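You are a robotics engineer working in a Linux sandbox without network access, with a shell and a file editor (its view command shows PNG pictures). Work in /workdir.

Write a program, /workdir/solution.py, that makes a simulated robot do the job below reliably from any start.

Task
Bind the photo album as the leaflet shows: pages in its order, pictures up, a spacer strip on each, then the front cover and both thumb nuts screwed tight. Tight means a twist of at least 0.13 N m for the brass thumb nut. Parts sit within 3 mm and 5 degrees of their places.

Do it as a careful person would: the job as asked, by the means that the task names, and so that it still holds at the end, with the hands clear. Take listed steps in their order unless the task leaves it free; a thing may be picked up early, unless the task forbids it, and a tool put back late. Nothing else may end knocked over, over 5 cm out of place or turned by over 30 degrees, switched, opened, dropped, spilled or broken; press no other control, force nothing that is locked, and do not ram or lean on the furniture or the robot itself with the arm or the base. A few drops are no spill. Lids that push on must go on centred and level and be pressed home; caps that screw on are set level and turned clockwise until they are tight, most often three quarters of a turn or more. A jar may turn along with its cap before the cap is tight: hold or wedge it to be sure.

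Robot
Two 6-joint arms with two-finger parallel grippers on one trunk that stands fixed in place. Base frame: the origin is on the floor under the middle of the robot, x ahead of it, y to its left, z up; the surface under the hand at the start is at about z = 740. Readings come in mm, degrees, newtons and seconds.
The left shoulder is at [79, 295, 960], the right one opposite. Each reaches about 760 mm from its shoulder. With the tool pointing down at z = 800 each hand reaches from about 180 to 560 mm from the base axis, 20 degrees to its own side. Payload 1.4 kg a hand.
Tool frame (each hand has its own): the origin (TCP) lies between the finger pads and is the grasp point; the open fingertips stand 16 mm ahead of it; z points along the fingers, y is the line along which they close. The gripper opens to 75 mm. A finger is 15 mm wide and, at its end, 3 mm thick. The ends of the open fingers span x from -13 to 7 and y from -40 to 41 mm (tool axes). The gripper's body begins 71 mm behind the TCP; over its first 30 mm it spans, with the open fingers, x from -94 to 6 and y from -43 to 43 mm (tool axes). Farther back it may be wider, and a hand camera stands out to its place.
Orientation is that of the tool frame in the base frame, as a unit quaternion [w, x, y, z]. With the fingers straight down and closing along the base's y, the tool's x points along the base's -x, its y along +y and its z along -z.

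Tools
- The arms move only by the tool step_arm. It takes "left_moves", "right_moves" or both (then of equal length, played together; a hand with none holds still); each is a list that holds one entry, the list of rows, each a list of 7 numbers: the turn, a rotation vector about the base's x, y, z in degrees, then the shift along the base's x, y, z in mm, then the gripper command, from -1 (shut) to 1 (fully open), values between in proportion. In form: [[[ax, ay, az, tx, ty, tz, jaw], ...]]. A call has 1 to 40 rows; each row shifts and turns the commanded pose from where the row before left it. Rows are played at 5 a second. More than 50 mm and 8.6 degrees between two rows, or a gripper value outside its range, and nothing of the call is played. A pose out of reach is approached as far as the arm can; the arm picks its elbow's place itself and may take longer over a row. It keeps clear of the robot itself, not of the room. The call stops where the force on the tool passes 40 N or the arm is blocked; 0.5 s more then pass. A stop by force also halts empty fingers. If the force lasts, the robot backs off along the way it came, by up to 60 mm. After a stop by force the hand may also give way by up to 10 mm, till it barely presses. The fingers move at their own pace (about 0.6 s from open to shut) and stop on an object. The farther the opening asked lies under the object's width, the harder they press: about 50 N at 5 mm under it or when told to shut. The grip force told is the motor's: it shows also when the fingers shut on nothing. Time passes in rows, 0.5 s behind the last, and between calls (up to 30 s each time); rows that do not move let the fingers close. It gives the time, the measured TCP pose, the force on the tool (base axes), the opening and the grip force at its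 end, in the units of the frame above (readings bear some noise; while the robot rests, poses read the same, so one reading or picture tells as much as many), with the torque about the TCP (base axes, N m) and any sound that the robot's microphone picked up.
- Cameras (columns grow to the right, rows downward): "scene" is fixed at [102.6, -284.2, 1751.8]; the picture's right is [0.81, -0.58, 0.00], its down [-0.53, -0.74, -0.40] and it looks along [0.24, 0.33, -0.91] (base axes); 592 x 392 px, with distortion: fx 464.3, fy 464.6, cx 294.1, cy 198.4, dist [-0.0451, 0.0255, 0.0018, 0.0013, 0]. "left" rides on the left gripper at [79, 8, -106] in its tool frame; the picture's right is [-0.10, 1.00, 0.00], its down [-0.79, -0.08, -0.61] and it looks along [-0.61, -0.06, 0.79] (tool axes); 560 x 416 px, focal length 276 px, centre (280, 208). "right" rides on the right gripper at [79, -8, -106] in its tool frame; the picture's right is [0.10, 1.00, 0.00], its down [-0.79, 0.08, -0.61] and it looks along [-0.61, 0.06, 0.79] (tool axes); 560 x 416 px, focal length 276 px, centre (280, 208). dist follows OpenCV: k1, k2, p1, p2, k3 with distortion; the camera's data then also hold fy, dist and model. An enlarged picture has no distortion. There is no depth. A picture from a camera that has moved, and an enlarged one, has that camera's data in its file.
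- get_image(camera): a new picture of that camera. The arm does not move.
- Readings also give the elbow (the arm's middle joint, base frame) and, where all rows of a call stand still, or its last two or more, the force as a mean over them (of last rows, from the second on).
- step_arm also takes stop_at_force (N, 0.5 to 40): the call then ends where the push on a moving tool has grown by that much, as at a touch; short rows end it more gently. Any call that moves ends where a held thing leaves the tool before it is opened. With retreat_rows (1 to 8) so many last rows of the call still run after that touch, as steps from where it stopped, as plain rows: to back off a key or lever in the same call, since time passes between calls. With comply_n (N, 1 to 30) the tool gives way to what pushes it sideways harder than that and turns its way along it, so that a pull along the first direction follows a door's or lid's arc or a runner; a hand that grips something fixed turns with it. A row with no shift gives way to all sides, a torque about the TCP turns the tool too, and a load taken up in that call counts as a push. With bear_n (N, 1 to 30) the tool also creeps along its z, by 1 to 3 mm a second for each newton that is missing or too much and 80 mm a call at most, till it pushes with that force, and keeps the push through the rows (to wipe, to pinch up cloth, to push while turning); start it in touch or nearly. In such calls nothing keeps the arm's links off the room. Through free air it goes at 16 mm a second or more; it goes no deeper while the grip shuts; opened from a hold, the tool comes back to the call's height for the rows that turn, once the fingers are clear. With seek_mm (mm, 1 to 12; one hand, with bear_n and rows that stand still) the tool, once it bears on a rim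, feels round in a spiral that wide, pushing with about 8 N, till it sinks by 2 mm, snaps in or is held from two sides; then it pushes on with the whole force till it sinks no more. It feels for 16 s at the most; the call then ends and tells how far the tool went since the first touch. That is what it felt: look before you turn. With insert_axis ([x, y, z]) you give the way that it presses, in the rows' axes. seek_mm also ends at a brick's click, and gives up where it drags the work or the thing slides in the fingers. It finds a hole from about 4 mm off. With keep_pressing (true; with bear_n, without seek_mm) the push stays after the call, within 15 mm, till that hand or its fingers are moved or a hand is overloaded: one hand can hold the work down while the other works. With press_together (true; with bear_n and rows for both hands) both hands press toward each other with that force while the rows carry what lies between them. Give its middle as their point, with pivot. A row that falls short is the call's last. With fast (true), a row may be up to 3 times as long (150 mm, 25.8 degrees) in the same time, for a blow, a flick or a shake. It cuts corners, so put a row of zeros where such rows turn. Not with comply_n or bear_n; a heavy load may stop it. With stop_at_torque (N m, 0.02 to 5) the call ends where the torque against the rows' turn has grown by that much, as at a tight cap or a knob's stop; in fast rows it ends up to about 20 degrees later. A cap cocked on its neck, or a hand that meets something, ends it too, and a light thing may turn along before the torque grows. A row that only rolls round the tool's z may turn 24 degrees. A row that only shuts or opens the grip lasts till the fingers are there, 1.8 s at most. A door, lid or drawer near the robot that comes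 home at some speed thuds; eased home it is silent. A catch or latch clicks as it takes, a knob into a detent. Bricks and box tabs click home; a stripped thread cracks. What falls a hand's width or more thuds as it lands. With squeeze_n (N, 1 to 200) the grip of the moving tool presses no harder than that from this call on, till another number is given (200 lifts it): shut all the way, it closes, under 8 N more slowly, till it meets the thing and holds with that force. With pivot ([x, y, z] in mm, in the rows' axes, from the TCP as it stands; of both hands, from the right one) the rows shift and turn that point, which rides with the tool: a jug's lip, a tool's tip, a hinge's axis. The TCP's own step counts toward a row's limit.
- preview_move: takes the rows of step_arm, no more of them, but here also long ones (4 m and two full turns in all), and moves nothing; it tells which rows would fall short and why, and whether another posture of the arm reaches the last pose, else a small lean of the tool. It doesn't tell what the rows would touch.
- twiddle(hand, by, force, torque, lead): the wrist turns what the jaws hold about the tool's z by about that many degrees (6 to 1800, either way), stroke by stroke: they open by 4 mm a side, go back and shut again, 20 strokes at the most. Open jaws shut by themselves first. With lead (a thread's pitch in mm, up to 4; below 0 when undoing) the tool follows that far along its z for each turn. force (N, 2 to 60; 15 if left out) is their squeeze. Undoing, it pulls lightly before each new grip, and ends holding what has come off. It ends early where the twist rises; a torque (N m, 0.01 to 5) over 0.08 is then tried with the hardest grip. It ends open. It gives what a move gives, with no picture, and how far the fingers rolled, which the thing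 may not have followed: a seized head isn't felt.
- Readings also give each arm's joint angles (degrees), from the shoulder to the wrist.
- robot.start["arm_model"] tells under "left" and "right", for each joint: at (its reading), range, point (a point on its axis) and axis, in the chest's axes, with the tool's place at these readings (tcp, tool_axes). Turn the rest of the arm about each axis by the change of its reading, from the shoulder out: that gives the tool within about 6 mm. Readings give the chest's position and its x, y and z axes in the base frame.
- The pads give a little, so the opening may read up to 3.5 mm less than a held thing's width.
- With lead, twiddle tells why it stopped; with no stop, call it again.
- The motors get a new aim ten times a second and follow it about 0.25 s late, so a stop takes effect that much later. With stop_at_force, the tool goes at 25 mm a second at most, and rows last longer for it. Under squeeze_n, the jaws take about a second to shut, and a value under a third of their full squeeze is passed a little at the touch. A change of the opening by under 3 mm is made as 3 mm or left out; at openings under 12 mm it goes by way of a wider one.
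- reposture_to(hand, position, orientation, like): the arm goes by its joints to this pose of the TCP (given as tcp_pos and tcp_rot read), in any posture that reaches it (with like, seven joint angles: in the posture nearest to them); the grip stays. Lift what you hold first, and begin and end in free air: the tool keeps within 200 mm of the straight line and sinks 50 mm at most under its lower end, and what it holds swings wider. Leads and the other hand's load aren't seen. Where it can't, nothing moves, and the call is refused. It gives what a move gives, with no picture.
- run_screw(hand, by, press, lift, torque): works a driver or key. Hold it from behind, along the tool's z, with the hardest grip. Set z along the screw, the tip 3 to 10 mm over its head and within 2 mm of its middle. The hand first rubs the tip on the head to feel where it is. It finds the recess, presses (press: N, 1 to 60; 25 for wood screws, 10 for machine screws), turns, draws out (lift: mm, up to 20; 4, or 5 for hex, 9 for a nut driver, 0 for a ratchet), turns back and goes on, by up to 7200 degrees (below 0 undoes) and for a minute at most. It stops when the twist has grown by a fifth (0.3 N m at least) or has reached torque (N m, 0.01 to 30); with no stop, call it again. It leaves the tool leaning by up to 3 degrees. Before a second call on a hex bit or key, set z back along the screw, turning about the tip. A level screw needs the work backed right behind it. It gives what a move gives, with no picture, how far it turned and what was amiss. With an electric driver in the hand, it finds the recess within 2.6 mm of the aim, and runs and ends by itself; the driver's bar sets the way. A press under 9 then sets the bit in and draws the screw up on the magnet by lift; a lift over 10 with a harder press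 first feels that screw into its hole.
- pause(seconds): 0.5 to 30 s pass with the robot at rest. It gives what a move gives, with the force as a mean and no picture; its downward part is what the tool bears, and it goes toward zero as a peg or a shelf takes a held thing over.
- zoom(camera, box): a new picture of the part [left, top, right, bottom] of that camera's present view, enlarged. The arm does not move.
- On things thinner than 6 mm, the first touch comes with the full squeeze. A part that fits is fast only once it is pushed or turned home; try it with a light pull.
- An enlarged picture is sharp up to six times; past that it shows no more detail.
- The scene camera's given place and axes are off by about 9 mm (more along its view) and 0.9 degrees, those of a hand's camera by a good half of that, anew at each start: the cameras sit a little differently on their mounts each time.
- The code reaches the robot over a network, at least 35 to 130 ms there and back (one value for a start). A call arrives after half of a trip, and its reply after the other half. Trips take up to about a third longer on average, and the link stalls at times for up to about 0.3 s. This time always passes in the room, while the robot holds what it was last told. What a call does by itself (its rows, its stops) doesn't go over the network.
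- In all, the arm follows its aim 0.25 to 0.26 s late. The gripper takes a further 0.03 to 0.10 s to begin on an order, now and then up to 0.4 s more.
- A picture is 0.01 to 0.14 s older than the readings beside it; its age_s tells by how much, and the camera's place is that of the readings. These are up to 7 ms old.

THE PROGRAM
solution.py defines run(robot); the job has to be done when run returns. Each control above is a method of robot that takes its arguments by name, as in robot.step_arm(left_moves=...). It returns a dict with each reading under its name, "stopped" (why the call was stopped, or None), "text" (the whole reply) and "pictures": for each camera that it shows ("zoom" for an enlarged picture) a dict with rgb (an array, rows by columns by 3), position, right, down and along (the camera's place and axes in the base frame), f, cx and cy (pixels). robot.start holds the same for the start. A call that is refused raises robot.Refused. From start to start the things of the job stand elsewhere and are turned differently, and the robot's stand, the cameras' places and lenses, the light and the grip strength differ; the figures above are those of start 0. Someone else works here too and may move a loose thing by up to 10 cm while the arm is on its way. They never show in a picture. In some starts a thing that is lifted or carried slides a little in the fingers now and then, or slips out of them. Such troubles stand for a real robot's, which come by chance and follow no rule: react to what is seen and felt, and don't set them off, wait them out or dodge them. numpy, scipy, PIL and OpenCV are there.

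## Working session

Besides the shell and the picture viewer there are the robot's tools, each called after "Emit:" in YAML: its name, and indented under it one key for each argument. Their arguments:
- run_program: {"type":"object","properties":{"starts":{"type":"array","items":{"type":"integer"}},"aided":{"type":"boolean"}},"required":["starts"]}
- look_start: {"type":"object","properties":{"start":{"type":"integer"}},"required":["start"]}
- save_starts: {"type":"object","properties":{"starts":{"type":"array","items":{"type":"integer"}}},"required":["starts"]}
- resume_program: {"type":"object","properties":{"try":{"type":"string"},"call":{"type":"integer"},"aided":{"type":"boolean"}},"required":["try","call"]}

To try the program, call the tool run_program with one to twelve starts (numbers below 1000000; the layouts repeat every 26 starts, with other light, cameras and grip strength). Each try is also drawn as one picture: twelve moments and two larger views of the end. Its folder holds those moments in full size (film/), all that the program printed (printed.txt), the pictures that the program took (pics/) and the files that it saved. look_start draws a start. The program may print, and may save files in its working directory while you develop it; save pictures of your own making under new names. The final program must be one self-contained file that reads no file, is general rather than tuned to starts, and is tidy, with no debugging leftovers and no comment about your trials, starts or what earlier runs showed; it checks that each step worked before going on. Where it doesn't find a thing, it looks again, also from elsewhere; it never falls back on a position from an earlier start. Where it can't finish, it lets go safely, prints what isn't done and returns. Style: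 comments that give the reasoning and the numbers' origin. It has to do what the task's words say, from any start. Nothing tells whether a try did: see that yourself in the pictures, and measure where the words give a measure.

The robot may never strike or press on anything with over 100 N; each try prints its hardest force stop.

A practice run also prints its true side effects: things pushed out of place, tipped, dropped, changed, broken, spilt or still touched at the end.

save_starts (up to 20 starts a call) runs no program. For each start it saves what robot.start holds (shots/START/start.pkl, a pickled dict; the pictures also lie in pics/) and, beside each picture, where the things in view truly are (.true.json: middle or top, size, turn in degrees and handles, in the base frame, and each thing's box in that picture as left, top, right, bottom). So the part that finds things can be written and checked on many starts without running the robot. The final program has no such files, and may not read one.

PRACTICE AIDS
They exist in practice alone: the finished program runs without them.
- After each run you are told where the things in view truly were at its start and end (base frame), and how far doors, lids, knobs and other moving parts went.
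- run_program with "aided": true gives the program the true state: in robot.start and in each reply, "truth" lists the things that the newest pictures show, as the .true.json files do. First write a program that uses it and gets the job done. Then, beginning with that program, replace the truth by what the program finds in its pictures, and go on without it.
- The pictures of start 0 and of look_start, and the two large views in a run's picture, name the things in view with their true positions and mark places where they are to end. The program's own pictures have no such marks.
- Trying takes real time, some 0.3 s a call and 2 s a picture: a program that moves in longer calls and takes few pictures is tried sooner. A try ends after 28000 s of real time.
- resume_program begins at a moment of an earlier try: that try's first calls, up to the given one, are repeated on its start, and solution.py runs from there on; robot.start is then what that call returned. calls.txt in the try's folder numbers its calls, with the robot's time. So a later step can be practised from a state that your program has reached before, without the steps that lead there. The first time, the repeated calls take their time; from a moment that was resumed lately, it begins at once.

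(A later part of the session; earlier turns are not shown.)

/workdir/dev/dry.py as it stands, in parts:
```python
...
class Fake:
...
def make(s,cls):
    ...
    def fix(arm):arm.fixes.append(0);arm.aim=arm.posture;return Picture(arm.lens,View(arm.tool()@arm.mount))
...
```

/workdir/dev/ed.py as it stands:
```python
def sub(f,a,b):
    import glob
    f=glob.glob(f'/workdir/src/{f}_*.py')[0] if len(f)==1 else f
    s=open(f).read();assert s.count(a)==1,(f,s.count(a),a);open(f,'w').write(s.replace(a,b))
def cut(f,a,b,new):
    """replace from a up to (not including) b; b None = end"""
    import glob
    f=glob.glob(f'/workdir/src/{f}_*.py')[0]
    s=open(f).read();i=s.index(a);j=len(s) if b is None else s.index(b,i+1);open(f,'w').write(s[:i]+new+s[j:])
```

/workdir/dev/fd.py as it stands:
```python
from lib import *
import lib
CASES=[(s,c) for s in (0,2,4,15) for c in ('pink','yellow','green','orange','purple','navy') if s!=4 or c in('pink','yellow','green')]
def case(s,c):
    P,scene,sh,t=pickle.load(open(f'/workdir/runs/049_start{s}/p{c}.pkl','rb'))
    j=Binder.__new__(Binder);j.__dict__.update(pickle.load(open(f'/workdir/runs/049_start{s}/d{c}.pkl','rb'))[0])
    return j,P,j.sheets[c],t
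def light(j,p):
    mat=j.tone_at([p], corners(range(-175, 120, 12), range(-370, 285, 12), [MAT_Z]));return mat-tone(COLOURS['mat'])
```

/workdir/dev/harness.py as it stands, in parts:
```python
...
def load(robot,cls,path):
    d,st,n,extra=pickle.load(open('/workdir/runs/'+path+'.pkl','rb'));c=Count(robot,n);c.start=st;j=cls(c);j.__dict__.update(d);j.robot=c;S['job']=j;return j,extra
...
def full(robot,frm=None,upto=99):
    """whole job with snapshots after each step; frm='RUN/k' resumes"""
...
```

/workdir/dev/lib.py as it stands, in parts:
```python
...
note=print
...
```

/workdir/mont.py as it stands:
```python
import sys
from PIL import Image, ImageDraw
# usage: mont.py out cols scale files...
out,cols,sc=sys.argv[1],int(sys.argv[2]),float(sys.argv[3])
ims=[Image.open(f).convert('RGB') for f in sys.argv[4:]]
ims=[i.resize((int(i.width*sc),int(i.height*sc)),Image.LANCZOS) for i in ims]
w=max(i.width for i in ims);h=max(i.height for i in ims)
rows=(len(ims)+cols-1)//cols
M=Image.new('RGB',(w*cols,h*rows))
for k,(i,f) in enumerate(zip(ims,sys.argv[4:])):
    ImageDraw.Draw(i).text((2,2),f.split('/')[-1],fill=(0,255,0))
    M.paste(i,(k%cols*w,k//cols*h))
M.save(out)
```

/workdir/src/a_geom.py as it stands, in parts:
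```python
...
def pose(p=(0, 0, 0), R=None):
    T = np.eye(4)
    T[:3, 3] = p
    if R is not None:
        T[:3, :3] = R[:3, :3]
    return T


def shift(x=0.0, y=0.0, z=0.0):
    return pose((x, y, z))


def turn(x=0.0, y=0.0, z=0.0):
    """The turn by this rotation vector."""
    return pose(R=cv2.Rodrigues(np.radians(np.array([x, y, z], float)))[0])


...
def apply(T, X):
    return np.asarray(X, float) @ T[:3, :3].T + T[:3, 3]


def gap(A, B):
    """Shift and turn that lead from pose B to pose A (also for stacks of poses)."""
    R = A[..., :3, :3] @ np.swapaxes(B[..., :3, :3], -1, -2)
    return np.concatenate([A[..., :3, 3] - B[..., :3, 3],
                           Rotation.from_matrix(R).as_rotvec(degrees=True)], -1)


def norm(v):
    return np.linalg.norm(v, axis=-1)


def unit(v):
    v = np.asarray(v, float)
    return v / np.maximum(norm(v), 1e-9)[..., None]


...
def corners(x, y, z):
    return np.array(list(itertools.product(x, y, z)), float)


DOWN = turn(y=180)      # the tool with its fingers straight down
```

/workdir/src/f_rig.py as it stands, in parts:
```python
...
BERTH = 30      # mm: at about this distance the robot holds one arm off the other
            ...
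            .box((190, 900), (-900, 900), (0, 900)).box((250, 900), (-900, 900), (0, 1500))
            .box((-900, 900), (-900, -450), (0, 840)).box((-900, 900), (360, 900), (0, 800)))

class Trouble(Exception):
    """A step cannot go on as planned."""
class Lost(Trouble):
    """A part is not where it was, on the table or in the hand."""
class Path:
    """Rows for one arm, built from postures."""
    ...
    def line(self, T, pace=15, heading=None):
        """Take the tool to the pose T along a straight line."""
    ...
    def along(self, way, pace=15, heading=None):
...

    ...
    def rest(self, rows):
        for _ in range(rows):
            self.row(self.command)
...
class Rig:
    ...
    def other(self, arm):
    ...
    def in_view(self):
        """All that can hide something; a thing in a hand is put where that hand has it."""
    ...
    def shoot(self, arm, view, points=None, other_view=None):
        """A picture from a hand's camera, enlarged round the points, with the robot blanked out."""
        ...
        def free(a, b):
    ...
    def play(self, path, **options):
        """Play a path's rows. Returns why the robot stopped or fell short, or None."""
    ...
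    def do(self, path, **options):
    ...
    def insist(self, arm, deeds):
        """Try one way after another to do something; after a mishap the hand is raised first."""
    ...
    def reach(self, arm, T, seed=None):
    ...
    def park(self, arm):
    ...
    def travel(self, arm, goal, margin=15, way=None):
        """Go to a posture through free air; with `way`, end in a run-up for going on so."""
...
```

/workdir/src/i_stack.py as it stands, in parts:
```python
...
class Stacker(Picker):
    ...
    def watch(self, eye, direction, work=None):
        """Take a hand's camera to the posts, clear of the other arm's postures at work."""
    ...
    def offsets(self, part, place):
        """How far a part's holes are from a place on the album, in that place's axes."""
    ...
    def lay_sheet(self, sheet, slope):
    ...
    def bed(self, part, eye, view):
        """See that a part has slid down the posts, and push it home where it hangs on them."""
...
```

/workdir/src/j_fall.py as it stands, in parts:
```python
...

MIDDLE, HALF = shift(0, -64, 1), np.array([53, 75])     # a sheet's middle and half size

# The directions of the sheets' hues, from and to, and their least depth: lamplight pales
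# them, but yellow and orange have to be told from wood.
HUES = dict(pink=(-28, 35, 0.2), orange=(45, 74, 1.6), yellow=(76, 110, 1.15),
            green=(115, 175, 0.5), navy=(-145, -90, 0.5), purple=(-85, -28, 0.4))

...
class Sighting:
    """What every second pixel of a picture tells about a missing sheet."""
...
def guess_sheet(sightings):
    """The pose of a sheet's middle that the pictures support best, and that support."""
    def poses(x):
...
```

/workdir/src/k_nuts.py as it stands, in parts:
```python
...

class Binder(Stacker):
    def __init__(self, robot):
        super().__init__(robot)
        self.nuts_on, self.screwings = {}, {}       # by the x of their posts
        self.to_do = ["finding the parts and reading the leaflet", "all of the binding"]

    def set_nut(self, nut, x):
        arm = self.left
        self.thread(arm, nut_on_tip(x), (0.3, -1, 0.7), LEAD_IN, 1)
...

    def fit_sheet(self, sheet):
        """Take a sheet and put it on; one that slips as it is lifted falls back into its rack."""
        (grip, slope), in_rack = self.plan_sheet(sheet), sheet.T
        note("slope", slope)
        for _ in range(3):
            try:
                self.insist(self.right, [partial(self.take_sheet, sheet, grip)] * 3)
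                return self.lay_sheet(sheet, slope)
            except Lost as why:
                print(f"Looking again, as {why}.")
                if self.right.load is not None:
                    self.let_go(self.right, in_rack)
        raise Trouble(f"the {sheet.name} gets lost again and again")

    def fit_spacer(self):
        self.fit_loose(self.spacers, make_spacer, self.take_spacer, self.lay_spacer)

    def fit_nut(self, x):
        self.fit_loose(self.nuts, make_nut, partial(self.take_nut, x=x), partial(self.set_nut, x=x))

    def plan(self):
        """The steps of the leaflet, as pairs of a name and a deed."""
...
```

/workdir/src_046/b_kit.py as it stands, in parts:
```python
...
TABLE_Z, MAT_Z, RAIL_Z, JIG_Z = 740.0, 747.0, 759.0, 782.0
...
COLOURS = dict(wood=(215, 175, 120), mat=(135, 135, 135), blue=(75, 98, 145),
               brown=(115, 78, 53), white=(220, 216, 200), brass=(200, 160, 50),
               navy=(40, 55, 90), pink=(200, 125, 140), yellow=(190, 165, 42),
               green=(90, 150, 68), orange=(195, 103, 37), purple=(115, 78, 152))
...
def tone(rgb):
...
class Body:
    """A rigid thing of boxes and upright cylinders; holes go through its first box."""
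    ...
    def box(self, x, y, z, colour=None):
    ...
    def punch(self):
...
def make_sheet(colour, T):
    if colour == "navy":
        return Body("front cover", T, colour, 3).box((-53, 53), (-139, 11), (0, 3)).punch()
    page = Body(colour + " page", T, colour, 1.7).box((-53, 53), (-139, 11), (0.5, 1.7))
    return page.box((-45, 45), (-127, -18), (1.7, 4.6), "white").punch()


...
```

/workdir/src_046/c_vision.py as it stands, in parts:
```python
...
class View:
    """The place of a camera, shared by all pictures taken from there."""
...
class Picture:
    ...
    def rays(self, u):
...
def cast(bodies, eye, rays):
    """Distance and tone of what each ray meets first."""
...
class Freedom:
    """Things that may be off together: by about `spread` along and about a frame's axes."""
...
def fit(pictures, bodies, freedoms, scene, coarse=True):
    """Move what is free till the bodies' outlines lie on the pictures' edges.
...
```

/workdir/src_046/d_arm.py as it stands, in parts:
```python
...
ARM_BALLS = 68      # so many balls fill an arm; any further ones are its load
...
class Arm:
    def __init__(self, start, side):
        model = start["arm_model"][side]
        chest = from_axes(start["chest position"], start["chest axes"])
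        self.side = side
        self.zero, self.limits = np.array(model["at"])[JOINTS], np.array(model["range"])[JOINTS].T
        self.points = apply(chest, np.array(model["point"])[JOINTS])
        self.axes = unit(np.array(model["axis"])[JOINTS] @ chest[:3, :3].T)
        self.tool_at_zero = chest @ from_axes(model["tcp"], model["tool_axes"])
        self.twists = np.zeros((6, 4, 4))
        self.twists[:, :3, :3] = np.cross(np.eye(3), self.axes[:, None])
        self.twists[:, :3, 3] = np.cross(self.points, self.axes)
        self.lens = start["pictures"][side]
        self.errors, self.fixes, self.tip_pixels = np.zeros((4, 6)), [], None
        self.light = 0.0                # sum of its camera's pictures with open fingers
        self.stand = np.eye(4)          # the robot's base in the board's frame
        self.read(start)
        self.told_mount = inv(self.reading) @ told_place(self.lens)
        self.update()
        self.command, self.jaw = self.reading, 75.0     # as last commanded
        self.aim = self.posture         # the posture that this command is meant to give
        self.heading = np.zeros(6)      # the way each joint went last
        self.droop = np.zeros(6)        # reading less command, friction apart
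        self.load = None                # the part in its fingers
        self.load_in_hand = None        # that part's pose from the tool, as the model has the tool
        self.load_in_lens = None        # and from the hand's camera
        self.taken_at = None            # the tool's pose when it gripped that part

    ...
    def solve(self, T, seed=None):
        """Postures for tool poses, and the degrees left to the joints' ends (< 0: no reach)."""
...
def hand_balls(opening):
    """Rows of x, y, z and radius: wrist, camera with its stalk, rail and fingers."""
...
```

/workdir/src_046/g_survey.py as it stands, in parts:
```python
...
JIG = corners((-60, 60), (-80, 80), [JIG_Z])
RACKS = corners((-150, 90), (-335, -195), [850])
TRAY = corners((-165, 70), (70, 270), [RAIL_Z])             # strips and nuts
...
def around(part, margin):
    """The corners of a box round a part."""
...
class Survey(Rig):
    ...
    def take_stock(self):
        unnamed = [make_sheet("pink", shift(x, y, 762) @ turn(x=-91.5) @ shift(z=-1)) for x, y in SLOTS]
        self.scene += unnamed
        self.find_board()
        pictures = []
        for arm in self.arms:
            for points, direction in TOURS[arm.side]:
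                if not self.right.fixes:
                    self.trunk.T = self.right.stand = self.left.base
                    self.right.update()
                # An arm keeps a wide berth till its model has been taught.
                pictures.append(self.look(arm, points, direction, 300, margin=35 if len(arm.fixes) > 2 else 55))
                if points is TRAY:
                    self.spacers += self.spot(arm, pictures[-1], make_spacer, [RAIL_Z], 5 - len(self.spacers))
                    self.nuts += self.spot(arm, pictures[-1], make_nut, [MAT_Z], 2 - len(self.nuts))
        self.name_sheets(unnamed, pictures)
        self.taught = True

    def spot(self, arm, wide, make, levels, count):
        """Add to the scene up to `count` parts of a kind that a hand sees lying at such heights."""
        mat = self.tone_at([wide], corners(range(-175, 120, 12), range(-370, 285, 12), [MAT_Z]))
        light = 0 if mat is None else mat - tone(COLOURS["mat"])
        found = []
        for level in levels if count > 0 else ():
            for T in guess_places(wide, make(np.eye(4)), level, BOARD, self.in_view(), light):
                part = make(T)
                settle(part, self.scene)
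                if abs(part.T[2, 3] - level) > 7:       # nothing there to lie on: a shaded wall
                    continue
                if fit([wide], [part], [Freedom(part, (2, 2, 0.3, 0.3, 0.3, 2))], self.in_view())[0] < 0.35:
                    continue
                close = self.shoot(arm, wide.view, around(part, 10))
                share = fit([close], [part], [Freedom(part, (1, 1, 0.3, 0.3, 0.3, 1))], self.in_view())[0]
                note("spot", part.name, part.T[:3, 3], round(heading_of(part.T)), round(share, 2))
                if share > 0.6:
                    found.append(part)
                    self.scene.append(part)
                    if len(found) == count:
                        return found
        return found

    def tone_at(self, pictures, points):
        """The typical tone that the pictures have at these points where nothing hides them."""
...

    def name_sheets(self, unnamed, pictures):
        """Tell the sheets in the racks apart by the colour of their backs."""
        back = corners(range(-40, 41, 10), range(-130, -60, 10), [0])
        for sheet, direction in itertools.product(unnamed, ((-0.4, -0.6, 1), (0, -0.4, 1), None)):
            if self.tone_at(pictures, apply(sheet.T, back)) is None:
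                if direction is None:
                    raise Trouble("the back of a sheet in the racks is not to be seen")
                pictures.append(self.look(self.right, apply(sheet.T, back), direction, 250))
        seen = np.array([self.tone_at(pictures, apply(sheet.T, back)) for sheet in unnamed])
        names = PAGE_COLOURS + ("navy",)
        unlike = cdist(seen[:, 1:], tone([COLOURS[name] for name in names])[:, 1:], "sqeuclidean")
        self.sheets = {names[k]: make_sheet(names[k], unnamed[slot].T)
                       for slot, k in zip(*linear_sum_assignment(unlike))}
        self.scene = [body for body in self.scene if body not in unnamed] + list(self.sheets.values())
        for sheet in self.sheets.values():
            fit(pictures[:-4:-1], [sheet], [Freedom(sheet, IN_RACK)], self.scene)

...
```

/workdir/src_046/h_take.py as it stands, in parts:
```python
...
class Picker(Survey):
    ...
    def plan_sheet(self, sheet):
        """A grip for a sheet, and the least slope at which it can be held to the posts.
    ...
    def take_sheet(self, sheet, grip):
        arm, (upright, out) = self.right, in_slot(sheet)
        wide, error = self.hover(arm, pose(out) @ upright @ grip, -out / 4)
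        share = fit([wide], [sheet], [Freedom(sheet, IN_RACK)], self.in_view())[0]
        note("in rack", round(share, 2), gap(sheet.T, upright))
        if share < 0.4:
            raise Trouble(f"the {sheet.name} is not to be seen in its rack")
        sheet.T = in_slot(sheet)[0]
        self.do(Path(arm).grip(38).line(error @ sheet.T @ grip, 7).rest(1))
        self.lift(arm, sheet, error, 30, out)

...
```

```bash
cd /workdir; cat >> src/j_fall.py <<'E'


def rim_grip(x, y, heading, roll, depth=20, tilt=0):
    """From a sheet's middle: the tool that reaches `depth` over its rim at x, y, by the faces.

    A tool that comes tilted from above takes the rim on its lower finger.
    """
    return (shift(x, y) @ turn(z=heading) @ turn(x=-tilt) @ shift(0, depth - 16, min(0.4 * tilt, PINCH / 2))
            @ turn(x=90) @ DOWN @ turn(z=roll))


def rim_holds():
    """Places on a sheet's rim, with the headings and rolls that a hand may have there."""
    places = [(x, -75 * s, 90 - 90 * s) for x in (-38, 0, 38) for s in (-1, 1)]
    places += [(53 * s, y, 90 * s) for y in (-60, -20, 20, 60) for s in (-1, 1)]
    return [(x, y, inward + aslant, roll) for x, y, inward in places
            for aslant in (-50, -25, 0, 25, 50) for roll in (0, 180)
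            if (abs(apply(rim_grip(x, y, inward + aslant, 0), (0, 0, 16))[:2]) < HALF - 6).all()]


def hands_apart(A, B):
    """The room between two hands at these poses."""
    balls = hand_balls(PINCH)
    return (cdist(apply(A, balls[:, :3]), apply(B, balls[:, :3])) - balls[:, 3] - balls[:, 3:]).min()


class Rescuer(Stacker):
    def sight(self, picture, sheet, cast_of_light):
        return Sighting(picture, sheet.colour, [body for body in self.scene if body is not sheet], cast_of_light)

    def orient(self, sheet, pictures, cast_of_light):
        """Fit a sheet each of the four ways round that look alike from afar, and keep the one that
        best explains the first picture, with its holes and photo. Returns whether it fits well."""
        seen, middle, fits = self.sight(pictures[0], sheet, cast_of_light), sheet.T @ MIDDLE, []
        for way in (turn(), turn(x=180), turn(y=180), turn(z=180)):
            sheet.T = middle @ way @ inv(MIDDLE)
            share = fit(pictures, [sheet], [Freedom(sheet, (4, 4, 4, 3, 3, 3), middle)], self.in_view())[0]
            tones = cast(self.in_view() + [sheet], seen.eye, pictures[0].rays(seen.pixels[seen.shown]))[1]
            drawn = norm(tones - tone(COLOURS[sheet.colour])) < 0.01
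            fits.append(((drawn == seen.patches[seen.shown]).mean() + 0.1 * share, share, sheet.T))
        note("  orient", np.array([f[:2] for f in fits]).round(3).ravel().tolist())
        _, share, sheet.T = max(fits, key=lambda each: each[0])
        return share > 0.6

    def locate(self, sheet):
        """Look all over the board for a sheet, and closely at where it seems to be."""
        self.scene = [body for body in self.scene if body is not sheet]
        sightings = []

        def search(arm, points, direction, distance):
            wide = self.look(arm, points, direction, distance, margin=35)
            arm.cast_of_light = self.light_in(wide)
            sightings.append(self.sight(wide, sheet, arm.cast_of_light))
            middle, support = guess_sheet(sightings) if len(sightings) > 1 else (MIDDLE, 0)
            sheet.T = middle @ inv(MIDDLE)
            note("search", arm.side, middle[:3, 3], middle[:3, 2], round(support, 2))
            return support > 0.2

        for arm, points, direction in SEARCH:
            if not search(getattr(self, arm), points, direction, 330):
                continue
            middle = sheet.T @ MIDDLE
            eye = self.right if middle[1, 3] < -100 else self.left
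            face = middle[:3, 2] * np.sign(middle[2, 2] - 0.2 * middle[0, 2])
            if search(eye, around(sheet, 0), face + (-0.2, 0, 0.9), 290):
                best = sorted(sightings, key=lambda each: -each.support((sheet.T @ MIDDLE)[None])[0])[:3]
                close = self.shoot(eye, sightings[-1].picture.view, around(sheet, 15))
                if self.orient(sheet, [close] + [each.picture for each in best], eye.cast_of_light):
                    return self.scene.append(sheet)
        raise Trouble(f"the {sheet.name} is not to be found")

    def plan_pinch(self, sheet, shunned):
        """The arm, its poses (above, before, at and after the grip) and the hold that suit best."""
        middle = sheet.T @ MIDDLE @ turn(x=180 * (sheet.T[2, 2] < 0))
        outline = corners((-53, 53), (-75, 75), [0])
        plans, costs = [], []
        for hold, depth, tilt in itertools.product(rim_holds(), (20, 12), (0, 15, 30, 45)):
            T, grip = middle @ rim_grip(*hold, depth, tilt), rim_grip(*hold, depth)
            back = pose(-(depth + 8) * (middle @ turn(z=hold[2]))[:3, 1])
            # Once raised, the sheet swings into line with the fingers; it has to clear the jig then.
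            out = unit((0, 0, 1.5) - T[:3, 2])
            rise = max(40, JIG_Z + 15 - apply(T @ inv(grip), outline)[:, 2].min())
            plans.append(([pose(50 * out) @ back @ T, back @ T, T, pose(out * rise / out[2]) @ T], middle @ grip))
            costs.append(0.15 * tilt - 0.4 * depth + 6 * sum(norm(gap(T, S)) < 35 for S in shunned))
        merits = []
        for arm in self.arms:
            q, spare = arm.solve(np.array([poses[2] for poses, _ in plans]))
            some, merit = np.flatnonzero(spare > 2), np.full(len(plans), -np.inf)
            if len(some):
                q, spare = arm.solve(np.concatenate([plans[k][0] for k in some]), np.repeat(q[some], 4, 0))
                room = self.room(arm, q, [sheet], PINCH, []).reshape(-1, 4).min(1)
                room = np.minimum(room, self.room(arm, q[::4], (), PINCH, []) - 6)
                spare = spare.reshape(-1, 4).min(1)
                merit[some] = np.where((room > -2) & (spare > 2), np.minimum(room, 8) + 0.3 * np.minimum(spare, 10), -np.inf)
            merits.append(merit - costs)
        side, best = np.unravel_index(np.argmax(merits), np.shape(merits))
        note("pinch", side, np.isfinite(merits).sum(1), round(merits[side][best], 1), list(itertools.product(rim_holds(), (20, 12), (0, 15, 30, 45)))[best])
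        if not np.isfinite(merits[side][best]):
            raise Trouble(f"neither hand can get hold of the {sheet.name} where it lies")
        return self.arms[side], plans[best][0], inv(sheet.T) @ plans[best][1]

    def pinch(self, sheet, shunned):
        """Take a fallen sheet by its rim, in a way that has not failed before."""
        arm, (above, before, at, after), hold = self.plan_pinch(sheet, shunned)
        shunned.append(at)
        self.park(self.other(arm))
        self.do(Path(arm).grip(PINCH))
        self.travel(arm, self.reach(arm, above, self.reach(arm, at)), way=(before - above)[:3, 3] / 4)
        wide = self.fix(arm)
        error = arm.tool() @ arm.mount @ inv(wide.view.T)
        self.play(Path(arm).line(error @ before, 6).rest(1).line(error @ at, 3).rest(1).grip(0).rest(4), squeeze_n=30)
        note("pinched", arm.opening, gap(error @ at, at))
        self.scene.remove(sheet)
        self.hold_by(arm, sheet, hold)
        self.do(Path(arm).line(error @ after, 6).rest(2))
        note("raised", arm.opening)

    def hold_by(self, arm, sheet, hold):
        arm.load, arm.load_in_hand, arm.load_in_lens = sheet, inv(hold), inv(hold @ arm.mount)
        # Should the job be given up, the sheet is stood on the mat so that it tips against the jig.
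        T = turn(y=-20) @ DOWN
        lowest = min(apply(T @ inv(hold) @ MIDDLE, corners((-53, 53), (-75, 75), [0])), key=lambda X: X[2])
        arm.taken_at = pose((0, -130, MAT_Z) - lowest) @ T

    def plan_meeting(self, giver, grip):
        """The giving arm's posture, the taking arm's to look from, and the hold that it takes.

        The right hand takes the sheet as near to `grip` as it can; the left one leaves that free.
        """
        taker, sheet, rng = self.other(giver), giver.load, self.rng
        holds = [grip] * (taker is self.right) + [MIDDLE @ rim_grip(*hold) for hold in rim_holds()]
        holds = [hold for hold in holds if hands_apart(hold, inv(giver.load_in_hand)) > BERTH + 5]
        holds.sort(key=lambda hold: norm(gap(hold, grip)) if taker is self.right else -hands_apart(hold, grip))
        middles = np.tile(np.eye(4), (2000, 1, 1))
        middles[:, :3, :3] = Rotation.random(2000, rng).as_matrix()
        middles[:, :3, 3] = rng.uniform((340, -120, 940), (520, 120, 1100), (2000, 3))    # before the chest
        places = giver.stand @ middles @ inv(MIDDLE)
        given, spare = giver.solve(places @ inv(giver.load_in_hand))
        given, places = given[spare > 8], places[spare > 8]
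        roomy = self.room(giver, given, others=[]) > 40
        given, places = given[roomy], places[roomy]
        for hold in holds if roomy.any() else ():
            taken, spare = taker.solve(places @ hold)
            for k in np.argsort(-spare)[:(spare > 8).sum()]:
                # The taking hand looks from above the sheet's face, its fingers pointing at the middle.
                tool = places[k] @ hold
                look = pose((places[k] @ MIDDLE)[:3, 3], tool) @ turn(x=45 * np.sign(tool[2, 1])) @ shift(z=-150)
                q, left = taker.solve(np.array([look, tool @ shift(z=-55), tool]), taken[k])
                bare = [(arm.balls(posture)[0][:ARM_BALLS], arm.balls(posture)[1][:ARM_BALLS]) for arm, posture in ((giver, given[k]),)]
                X, r = taker.balls(q, 40)
                apart = (cdist(X.reshape(-1, 3), bare[0][0]) - bare[0][1] - np.tile(r, 3)[:, None]).min()
                if left.min() > 5 and apart > BERTH + 3 and self.room(taker, q, opening=75, others=[]).min() > 20:
                    return given[k], q[0], hold
        raise Trouble(f"the hands cannot pass the {sheet.name} on")

    def pass_on(self, giver, grip):
        """Hand a sheet to the other hand. Returns whether the right one now has it by `grip`."""
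        taker, sheet = self.other(giver), giver.load
        given, looking, hold = self.plan_meeting(giver, grip)
        note("meeting", giver.side, given, looking, hold[:3, 3], hold is grip)
        self.travel(giver, given)
        self.do(Path(taker).grip(75))
        self.travel(taker, looking, 5)
        planned = sheet.T @ MIDDLE
        close = self.shoot(taker, View(taker.tool() @ taker.mount), around(sheet, 25))
        if self.orient(sheet, [close], taker.cast_of_light):
            self.hold_by(giver, sheet, inv(sheet.T) @ giver.tool())
        else:
            sheet.T = planned @ inv(MIDDLE)
        note("  in hand", gap(inv(planned) @ sheet.T @ MIDDLE, np.eye(4)))
        if norm(gap(sheet.T @ MIDDLE, planned)) > 25:       # it has swung far in the fingers: plan anew
            return False
        T = sheet.T @ hold
        self.do(Path(taker).grip(40).line(T @ shift(z=-55)).rest(1).line(T, 4).rest(1).grip(0).rest(4), squeeze_n=30)
        note("  taken", taker.opening)
        if taker.opening > 0.4 * sheet.width:
            giver.load = None
            self.hold_by(taker, sheet, hold)
        empty = giver if giver.load is None else taker
        self.do(Path(empty).grip(40).rest(3).along(-60 * empty.tool()[:3, 2], 8))
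        self.park(empty)
        return empty is giver and hold is grip

    def rescue(self, sheet, grip, shunned):
        """Get a fallen sheet into the right hand, by the grip that it needs for the posts."""
        self.pinch(sheet, shunned)
        for _ in range(8):
            if self.pass_on(self.left if self.left.load else self.right, grip):
                return
        raise Trouble(f"the {sheet.name} does not come right in the hand")
E
cd dev; python - <<'E'
from ed import *
sub('j','''MIDDLE, HALF = shift(0, -64, 1), np.array([53, 75])     # a sheet's middle and half size
''','''MIDDLE, HALF = shift(0, -64, 1), np.array([53, 75])     # a sheet's middle and half size
PINCH = 24      # mm that the fingers are open by as they come to its rim
SEARCH = (("right", RACKS, (-0.6, 0, 1)), ("right", RACKS, (-0.1, 0.4, 1)), ("left", JIG, (-0.4, 0, 1)),
          ("left", JIG, (0.2, 0.5, 1)), ("right", RACKS, (-0.1, -0.5, 1)), ("right", JIG, (0.2, -0.3, 1)),
          ("left", TRAY, (-0.2, 0, 1)), ("right", RACKS, (0.3, 0, 1)))
''')
sub('b','''        return Body("front cover", T, colour, 3).box((-53, 53), (-139, 11), (0, 3)).punch()
''','''        cover = Body("front cover", T, colour, 3).box((-53, 53), (-139, 11), (0, 3))
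        return cover.box((-23.7, 23.7), (-117, -35.5), (3, 3.1), "white").punch()      # with its label
''')
sub('g','''        mat = self.tone_at([wide], corners(range(-175, 120, 12), range(-370, 285, 12), [MAT_Z]))
        light = 0 if mat is None else mat - tone(COLOURS["mat"])
        found = []
''','''        found = []
''')
sub('g','BOARD, self.in_view(), light):','BOARD, self.in_view(), self.light_in(wide)):')
sub('g','''    def name_sheets(''','''    def light_in(self, picture):
        """The cast of a wide picture's light, going by the grey mat."""
        mat = self.tone_at([picture], corners(range(-175, 120, 12), range(-370, 285, 12), [MAT_Z]))
        return 0 if mat is None else mat - tone(COLOURS["mat"])

    def name_sheets(''')
sub('g','''                if points is TRAY:
''','''                arm.cast_of_light = self.light_in(pictures[-1])
                if points is TRAY:
''')
sub('d','''        self.stand = np.eye(4) ''','''        self.cast_of_light = 0          # how its camera's tones differ from the kit's colours
        self.stand = np.eye(4) ''')
sub('k','class Binder(Stacker):','class Binder(Rescuer):')
cut('k','    def fit_sheet(','    def fit_spacer(','''    def fit_sheet(self, sheet):
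        """Take a sheet and put it on; one that has been moved or has slipped is found anew."""
        (grip, slope), in_rack, shunned = self.plan_sheet(sheet), sheet.T, []
        note("slope", slope)
        for _ in range(8):
            try:
                if norm(self.offsets(sheet, np.eye(4))[:, :2]).max() < 3 and sheet.T[2, 2] > 0.9:
                    return self.bed(sheet, self.left, self.watch(self.left, (0, 0.9, 1)))   # it fell onto the posts
                if norm(gap(sheet.T, in_rack) * (0.3, 1, 1, 0.3, 1, 1)) < 6:
                    self.insist(self.right, [partial(self.take_sheet, sheet, grip)] * 3)
                else:
                    self.rescue(sheet, grip, shunned)
                return self.lay_sheet(sheet, slope)
            except Lost as why:
                print(f"Looking again, as {why}.")
                self.left.load = self.right.load = None
                self.locate(sheet)
        raise Trouble(f"the {sheet.name} gets lost again and again")

''')
sub('h','raise Trouble(f"the {sheet.name} is not to be seen in its rack")','raise Lost(f"the {sheet.name} is not to be seen in its rack")')
E
cat > dry2.py <<'E'
"""dry run of the rescue from the poses found in the drop pictures"""
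import os
from dry import *
import fd
if not os.path.exists('/workdir/dev/poses.pkl'):
    out={}
    for s,c in fd.CASES:
        j,P,sh,t=fd.case(s,c);T,sup=guess_sheet([Sighting(p,c,j.scene,fd.light(j,p)) for p in P])
        if norm(T[:3,3]+({0:(435,45),2:(535,45),4:(485,45),15:(485,95)}[s]+(0,))-t['centre'])<15:
            T[:3,3]=np.array(t['centre'])-({0:(435,45),2:(535,45),4:(485,45),15:(485,95)}[s]+(0,))
            if (T[2,2]>0)!=(t['tilt']<90):T=T@turn(y=180)
            out[s,c]=T
    pickle.dump(out,open('/workdir/dev/poses.pkl','wb'))
P=pickle.load(open('/workdir/dev/poses.pkl','rb'))
lib.note=lambda *a,**k:print('   ',*a) if a[0] in('pinch','meeting') else None
import traceback
ORDER=['pink','yellow','green','orange','purple','navy']
for n,((s,c),T) in enumerate(P.items()):
    if sys.argv[1:] and str(n) not in sys.argv[1:]:continue
    j=make(s,Binder);j.plan();sh=j.sheets[c];t=time.time()
    for o in ORDER[:ORDER.index(c)]:j.scene.remove(j.sheets[o])
    grip,slope=j.plan_sheet(sh);sh.T=T@inv(MIDDLE);j.orient=lambda *a:True;print(n,s,c,T[:3,3],T[:3,2])
    try:j.rescue(sh,grip,[]);j.lay_sheet(sh,slope)
    except Trouble as e:print('  FAIL',e,[f.name for f in traceback.extract_tb(e.__traceback__)][1:])
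    print('    t',round(time.time()-t),flush=True)
E
python dry2.py 2>&1 | sed -E 's/ +/ /g; s/\.[0-9]+//g' | cut -c1-150
```

```text
0 0 pink [ 33. -284. 804.] [-0 0 0]
 pinch 0 [0 0] -inf ((-38, 75, 155, 0), 20, 0)
 FAIL neither hand can get hold of the pink page where it lies ['rescue', 'pinch', 'plan_pinch']
 t 1
1 0 yellow [-67. 59. 789.] [-0 0 0]
 pinch 1 [122 68] 19 ((38, -75, 50, 0), 20, 0)
 meeting right [ 4 -17 151 -45 27 -99] [20 21 43 82 49 30] [39 7 1. ] False
 meeting left [ 7 16 116 -37 14 -102] [30 -8 89. 48 81 78] [ -20. -122. 2.] True
 t 4
2 0 green [ 27. -346. 776.] [ 0 -0. -1. ]
 pinch 0 [0 0] -inf ((-38, 75, 155, 0), 20, 0)
 FAIL neither hand can get hold of the green page where it lies ['rescue', 'pinch', 'plan_pinch']
 t 1
3 0 orange [ 74. 34. 779.] [-0 0 -0]
 pinch 0 [136 72] 19 ((38, -75, 50, 0), 20, 0)
 meeting left [ 18 36 110 -64 25 -78] [ 20 0 80 62 73 -110] [ -38. -135. 1.] False
 meeting right [ 36 36 128 -78 73 -71] [13 15 63 73 81 67] [49. -4. 1.] False
 short right [ 33 29 143 -88. 70 -71. ]
 meeting left [ 2 5 126 6 50 74] [ 21 19 74 66 41 -101] [ -20. -122. 2.] True
 t 4
4 0 purple [138. -22. 759.] [0 0. 0]
 pinch 1 [11 23] 11 ((-38, -75, -25, 0), 12, 30)
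 meeting right [ 16 37 120 -72 14 -74] [ 2 27 58 79 52 37] [34 8 1. ] False
 meeting left [ 8 9 132 -51 20 95] [ 45 -10 77 73 83 -92] [ -38. -135. 1.] False
 meeting right [ 20 8 122 -28 43 78] [ 0 11 70 67 44 44] [3 8 1. ] False
 meeting left [ 19 32 85 -23 38 80] [ 4 -7 82 57 64 68] [ -20. -122. 2.] True
 t 4
5 0 navy [ -41. -150. 775.] [ 0 -0 0]
 pinch 0 [29 15] 14 ((-53, 60, -140, 0), 20, 15)
 meeting left [ 12 13 137 -75 25 -83] [30 -3 78 56 88 77] [ -20. -122. 2.] True
 t 2
6 2 pink [ 19. -230. 833.] [ 0 0 -0]
 pinch 1 [ 6 19] 14 ((38, -75, 0, 180), 20, 15)
 meeting right [ 31 -2 153 -51 61 -79] [10 8 78 74 57. 56] [-49 -2 1. ] False
 meeting left [ 37 0 155 -59 100 -72] [39 16 53 82 91 89] [ 0. -135. 1.] False
 meeting right [ 24 4 110 25 24 -105 ] [ 12 -9 86 77 50 -90] [34 8 1. ] False
 meeting left [ -1 -14 153 -14 23 -94] [ 33 20 61 76 53 -102] [ -38. -135. 1.] False
 meeting right [ -3 16 101 58 17 104] [ 39 -20 140 -17 75 -1] [39 7 1. ] False
 meeting left [ 15 37 101 -51 18 -100] [ 6 8 78 56 52 36] [ 0. -135. 1.] False
 meeting right [ 23 34 105 -54 15 89] [ -3 -13 93 69 53 38 ] [39 7 1. ] False
 meeting left [ 6 6 123 -44 23 77] [ 24 -18 95 51 64 54] [ -20. -122. 2.] True
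 t 9
7 2 green [ 139. -275. 749.] [-0 0 -1. ]
 pinch 0 [0 0] -inf ((-38, 75, 155, 0), 20, 0)
 FAIL neither hand can get hold of the green page where it lies ['rescue', 'pinch', 'plan_pinch']
 t 1
8 2 purple [ -63. -189. 774.] [-0 -0 1. ]
 pinch 0 [49 21] 14 ((-38, 75, 180, 180), 20, 30)
 meeting left [ 22 24 135 -67 35 107] [14 6 73 76 71 73] [ -49 -122 1. ] False
 meeting right [ 17 37 106 -43 42 101] [13 24 47 82 78 83] [39 7 1. ] False
 meeting left [ 10 5 139 -52 38 88] [14 1 76 73 52 44] [ -20. -122. 2.] True
 t 3
9 2 navy [ -54. -170. 772.] [-0 0 0]
 pinch 1 [ 9 105] 16 ((38, -75, 0, 0), 20, 15)
 meeting right [ 4 29 133 -70 20 87] [14 14 79 63 48 31] [39 7 1. ] False
 meeting left [ 21 51 97 -59 30 103] [ 0 6 81 73 58 47] [ -20. -122. 2.] True
 t 3
10 4 pink [ 32. -218. 816.] [ 0 0 -0]
 pinch 1 [0 8] 10 ((0, -75, 25, 180), 20, 15)
 meeting right [31 19. 63 62. 91 68] [ -0 -0 110 31 15 -83] [ 49 -42 1. ] False
 meeting left [ 26 31 118 -54 60 95] [ 33 -6 90 59 92 -81] [ -20. -122. 2.] True
 t 4
11 4 yellow [-85. -55. 774.] [-0 0 0]
 pinch 0 [6 4] 7 ((0, 75, 205, 180), 12, 45)
 meeting left [-10 20 145 -68 15 95] [32 18 65 66 66 70] [ -20. -122. 2.] True
 t 3
12 4 green [ 22. -222. 820.] [ 0 0 -0]
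 pinch 1 [10 41] 17 ((53, -20, 65, 180), 20, 0)
 meeting right [ 27 -8 152 -45 53 -80 ] [ 33 1 74 71 70 -98] [-34 8 1. ] False
 meeting left [ 4 6 133 -53 36 85] [30 -8 89 48 81 78] [ -20. -122. 2.] True
 t 4
13 15 pink [102. -8. 769.] [-0 -0 -0]
 pinch 0 [8 4] 11 ((53, -20, 115, 180), 12, 30)
 meeting left [ 8 2 158 -54 65 98] [ 38 19 62 71 68 -98] [ -36 -135 1. ] False
 meeting right [ -0 -3 140 -47 33 83] [20 23 44 73 54 47] [39 7 1. ] False
 meeting left [ -6 50 107 -78 22 106] [32 30 52 61 78 73] [ -50 -120 1. ] False
 meeting right [ 2 8 110 5 33 72] [ 26 20 50 73 57 -97] [39 7 1. ] False
 meeting left [ 1 14 138 -73. 34 -92] [25 22 55 58 61 48 ] [ -36 -135 1. ] False
 meeting right [ 11 19 108 -26 16 72] [ 16 -13 93 51 68 70] [39 7 1. ] False
 meeting left [ 21 31 104 -64 42 86] [ 0 -9 84 61 56 34] [ 1 -135 1. ] False
 meeting right [ 2 29 89 3 16 58] [18 6 79 49 61 71] [39 7 1. ] False
 FAIL the pink page does not come right in the hand ['rescue']
 t 6
14 15 green [ 84. 19. 791.] [0 0 0]
 pinch 0 [94 62] 19 ((-53, -60, -90, 0), 20, 0)
 meeting left [31 3 85 34 98 71] [ 10 -6 86 55 44 -78] [-36 7 1. ] False
 meeting right [ 6 42 65 62 33 55] [ 14 36 47 82 41 -87] [49. -4. 1.] False
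 meeting left [ 5 41 99 -45 23 97 ] [ 32 19 54 73 76 -95] [ -20. -122. 2.] True
 t 6
15 15 purple [ -81. -188. 770.] [0 0 0]
 pinch 0 [68 34] 16 ((-53, 60, -115, 180), 20, 15)
 meeting left [ 10 14 134 -70 48 93] [30 -3 79 56 88 77 ] [ -20. -122. 2.] True
 t 2
16 15 navy [ -90. -375. 762.] [-0. -0 0]
 pinch 0 [29 42] 16 ((38, 75, 205, 180), 20, 15)
 meeting left [ -7 19 101 -22 18 70] [26. 17 59 54 59 59] [ -20. -122. 2.] True
 t 3
```

```bash
cd /workdir; python - <<'E'
import json,glob,numpy as np,collections
D=collections.defaultdict(list)
for d in glob.glob('shots/*'):
    th=[t for f in glob.glob(d+'/pics/*.true.json') for t in json.load(open(f))['things']]
    c=[x for x in th if 'front' in x['name']]
    if not c:continue
    A=np.array(c[0]['centre'][:2])+(105,340)
    for t in th:
        if not any(w in t['name'] for w in('page','spacer','nut','cover')) and 'centre' in t:D[t['name']].append([*(np.array(t['centre'][:2])-A),t['centre'][2],*t['size']])
for k,v in D.items():v=np.array(v);print(k,len(v),v.min(0),v.max(0)[:3])
E
python mont.py v/a.png 4 0.56 $(for s in 0 1 2 3 5 8 10 12 15 19 21 25; do echo shots/$s/pics/000_scene.png; done)
```

```text
bookbinding project board 120 [-30. -50. 762. 680. 320.  45.] [-30. -50. 762.]
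folded red t-shirt 51 [  15. -787.  775.  189.  229.   21.] [  16. -787.  775.]
keepsake box 105 [ -20. -785.  755.  266.  356.   30.] [ -20. -785.  755.]
folded green t-shirt 27 [  23. -786.  754.  189.  229.   21.] [  23. -786.  754.]
toy cube 6 [-158. -885.  761.   34.   34.   34.] [-158. -885.  761.]
```

View /workdir/v/a.png

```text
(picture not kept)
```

```bash
cd /workdir/dev; python - <<'E'
from ed import *
sub('f','(-900, -450), (0, 840))','(-900, -550), (0, 840))')
cut('j','def rim_holds','def hands_apart','''def rim_holds(across, along, slants):
    """Places on a sheet's ends and sides, with the headings and rolls that a hand may have there."""
    places = [(x, -75 * s, 90 - 90 * s) for x in across for s in (-1, 1)]
    places += [(53 * s, y, 90 * s) for y in along for s in (-1, 1)]
    holds = [(x, y, inward + slant, roll) for x, y, inward in places for slant in slants for roll in (0, 180)]
    return [hold for hold in holds if (abs(apply(rim_grip(*hold), (0, 0, 16))[:2]) < HALF - 3).all()]


''')
cut('j','def hands_apart','class Rescuer','''class Hold:
    """One hand's pose from a sheet, with its arm's postures for the places where the hands may meet."""

    def __init__(self, arm, T, places):
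        self.arm, self.T = arm, T
        self.postures, self.spare = arm.solve(places @ T)
        balls = hand_balls(PINCH)
        self.middles, self.radii = apply(T, balls[:, :3]), balls[:, 3]

    def ease(self, other):
        """For each place, the degrees or mm to spare if both hands hold the sheet there."""
        apart = (cdist(self.middles, other.middles) - self.radii[:, None] - other.radii).min()
        return np.minimum(np.minimum(self.spare, other.spare), 2 * (apart - BERTH)) * (self.arm is not other.arm)


''')
cut('j','    def plan_meeting','    def pass_on','''    def plan_meeting(self, giver, places, holds):
        """The giving arm's posture, the taking arm's to look from, and the hold that it takes.

        The search goes backward from the first of the holds, so that one is got in the fewest passes.
        """
        now, taker, level = Hold(giver, inv(giver.load_in_hand), places), self.other(giver), holds[:1]
        while level:
            ease = np.array([hold.ease(now) for hold in level])
            for index in np.argsort(-ease, None)[:min(100, (ease > 7).sum())]:
                hold, k = level[index // len(places)], index % len(places)
                # The taking hand first looks from above the sheet's face, its fingers toward the middle.
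                tool, given = places[k] @ hold.T, now.postures[k]
                look = pose((places[k] @ MIDDLE)[:3, 3], tool) @ turn(x=45 * np.sign(tool[2, 1])) @ shift(z=-160)
                q, spare = taker.solve(np.array([look, tool @ shift(z=-55), tool]), hold.postures[k])
                (X, r), (Y, s) = taker.balls(q, 40), giver.balls(given)
                apart = (cdist(X.reshape(-1, 3), Y) - s - np.tile(r, 3)[:, None])[:, :ARM_BALLS].min()
                room = min(self.room(giver, given, others=[])[0] - 20, self.room(taker, q, opening=75, others=[]).min())
                if spare.min() > 5 and apart > BERTH and room > 20:
                    return given, q[0], hold.T
            holds = [hold for hold in holds if hold not in level]
            level = [hold for hold in holds if any((hold.ease(each) > 12).sum() > 3 for each in level)]
        raise Trouble(f"the hands cannot pass the {giver.load.name} on")

''')
sub('j','''    def pass_on(self, giver, grip):
        """Hand a sheet to the other hand. Returns whether the right one now has it by `grip`."""''','''    def pass_on(self, giver, places, holds):
        """Hand a sheet to the other hand. Returns whether it is now held by the first of the holds."""''')
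sub('j','self.plan_meeting(giver, grip)','self.plan_meeting(giver, places, holds)')
sub('j','hold[:3, 3], hold is grip)','hold[:3, 3], hold is holds[0].T)')
sub('j','return empty is giver and hold is grip','return empty is giver and hold is holds[0].T')
cut('j','''        self.pinch(sheet, shunned)
''',None,'''        places = np.tile(np.eye(4), (1000, 1, 1))       # any way round, before the chest
        places[:, :3, :3] = Rotation.random(len(places), self.rng).as_matrix()
        places[:, :3, 3] = self.rng.uniform((380, -70, 970), (500, 70, 1080), (len(places), 3))
        places = self.left.stand @ places @ inv(MIDDLE)
        holds = [Hold(self.right, grip, places)]
        holds += [Hold(arm, MIDDLE @ rim_grip(*hold), places)
                  for arm in self.arms for hold in rim_holds((-33, 33), (-55, 0, 55), (-35, 0, 35))]
        self.pinch(sheet, shunned)
        for _ in range(8):
            if self.pass_on(self.left if self.left.load else self.right, places, holds):
                return
        raise Trouble(f"the {sheet.name} does not come right in the hand")
''')
sub('j','''        plans, costs = [], []
        for hold, depth, tilt in itertools.product(rim_holds(), (20, 12), (0, 15, 30, 45)):''','''        holds = rim_holds((-49, -35, 0, 35, 49), (-71, -55, -20, 20, 55, 71), (-60, -40, -20, 0, 20, 40, 60))
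        plans, costs = [], []
        for hold, depth, tilt in itertools.product(holds, (20, 12), (0, 15, 30, 45)):''')
sub('j','itertools.product(rim_holds(), (20, 12), (0, 15, 30, 45)))[best]','itertools.product(holds, (20, 12), (0, 15, 30, 45)))[best]')
sub('j','(room > -2)','(room > -3)')
E
python dry2.py 0 2 3 4 6 7 11 13 2>&1 | sed -E 's/ +/ /g; s/\.[0-9]+//g' | cut -c1-150
```

```text
0 0 pink [ 33. -284. 804.] [-0 0 0]
 pinch 1 [0 6] 5 ((-53, -71, -30, 0), 12, 0)
 FAIL the hands cannot pass the pink page on ['rescue', 'pass_on', 'plan_meeting']
 t 14
2 0 green [ 27. -346. 776.] [ 0 -0. -1. ]
 pinch 1 [ 0 22] 14 ((53, -20, 150, 0), 20, 30)
 meeting right [ 19 9 118 -3 57 -94] [ 31 24 45 79 68 -72] [-49 -6 1. ] False
 meeting left [ 28 15 122 -29 53 -88 ] [18 -5 84 69 74 93] [ 30 -135 1. ] False
 meeting right [ 7 3 117 10 42 75] [ 31 24 45 79 68 -72] [-49 -6 1. ] False
 meeting left [ 28 15 122 -29 53 -88 ] [18 -5 84 69 74 93] [ 30 -135 1. ] False
 meeting right [ 7 3 117 10 42 75] [ 31 24 45 79 68 -72] [-49 -6 1. ] False
 meeting left [ 28 15 122 -29 53 -88 ] [18 -5 84 69 74 93] [ 30 -135 1. ] False
 meeting right [ 7 3 117 10 42 75] [ 31 24 45 79 68 -72] [-49 -6 1. ] False
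 meeting left [ 28 15 122 -29 53 -88 ] [18 -5 84 69 74 93] [ 30 -135 1. ] False
 FAIL the green page does not come right in the hand ['rescue']
 t 18
3 0 orange [ 74. 34. 779.] [-0 0 -0]
 pinch 0 [298 182] 19 ((35, -75, 40, 0), 20, 0)
 meeting left [ 22 -8 144 -44 70 82] [ 31 -10 90 49 73 -102 ] [ -49 -121 1. ] False
 meeting right [ 26 19. 126 -64 63 -85] [16 13 49 79 68 53] [ 49 -66 1. ] False
 meeting left [ 17 16 97 16 17 -29] [ 38 -34 128 22 86 -13] [ -20. -122. 2.] True
 t 17
4 0 purple [138. -22. 759.] [0 0. 0]
 pinch 0 [37 68] 12 ((-53, 55, -150, 180), 20, 30)
 meeting left [ 2 22 107 13 16 52] [17 9 84 51 57 78] [ -20. -122. 2.] True
 t 14
6 2 pink [ 19. -230. 833.] [ 0 0 -0]
 pinch 1 [14 41] 13 ((35, -75, 0, 180), 20, 15)
 meeting right [ 24 5 106 14 57 74] [ 18 -3 84 59 61 -76] [ 49. -64. 1.] False
 meeting left [ 26 0 134 -19 66 -86] [ 28 19 60 69 65 -86] [-33. 7. 1.] False
 meeting right [ 25 -4 128 -3 78 -99] [ 19 10 86 46 47 -93] [ 49. -64. 1.] False
 meeting left [ 26 0 134 -19 66 -86] [ 28 19 60 69 65 -86] [-33. 7. 1.] False
 meeting right [ 25 -4 128 -3 78 -99] [ 19 10 86 46 47 -93] [ 49. -64. 1.] False
 meeting left [ 26 0 134 -19 66 -86] [ 28 19 60 69 65 -86] [-33. 7. 1.] False
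 meeting right [ 25 -4 128 -3 78 -99] [ 19 10 86 46 47 -93] [ 49. -64. 1.] False
 meeting left [ 26 0 134 -19 66 -86] [ 28 19 60 69 65 -86] [-33. 7. 1.] False
 FAIL the pink page does not come right in the hand ['rescue']
 t 16
7 2 green [ 139. -275. 749.] [-0 0 -1. ]
 pinch 0 [0 0] -inf ((-49, 75, 180, 0), 20, 0)
 FAIL neither hand can get hold of the green page where it lies ['rescue', 'pinch', 'plan_pinch']
 t 13
11 4 yellow [-85. -55. 774.] [-0 0 0]
 pinch 0 [21 7] 8 ((53, -20, 150, 180), 20, 30)
 meeting left [ 18 6 129 -46 76 82] [ 31 -10 90 49 73 -102] [ -49 -121 1. ] False
 meeting right [ 25 19 126 -64 63 -85] [16 13 49 79 68 53] [ 49 -121 1. ] False
 meeting left [ 22 18 88 15 21 -20] [ 33 -42 142 8 80 -6] [ -20. -122. 2.] True
 t 15
13 15 pink [102. -8. 769.] [-0 -0 -0]
 pinch 0 [35 13] 11 ((53, -20, 110, 180), 12, 30)
 meeting left [12 32 63 56 61 64] [ 13 27 54 71 40 -75] [ -20. -122. 2.] True
 t 15
```

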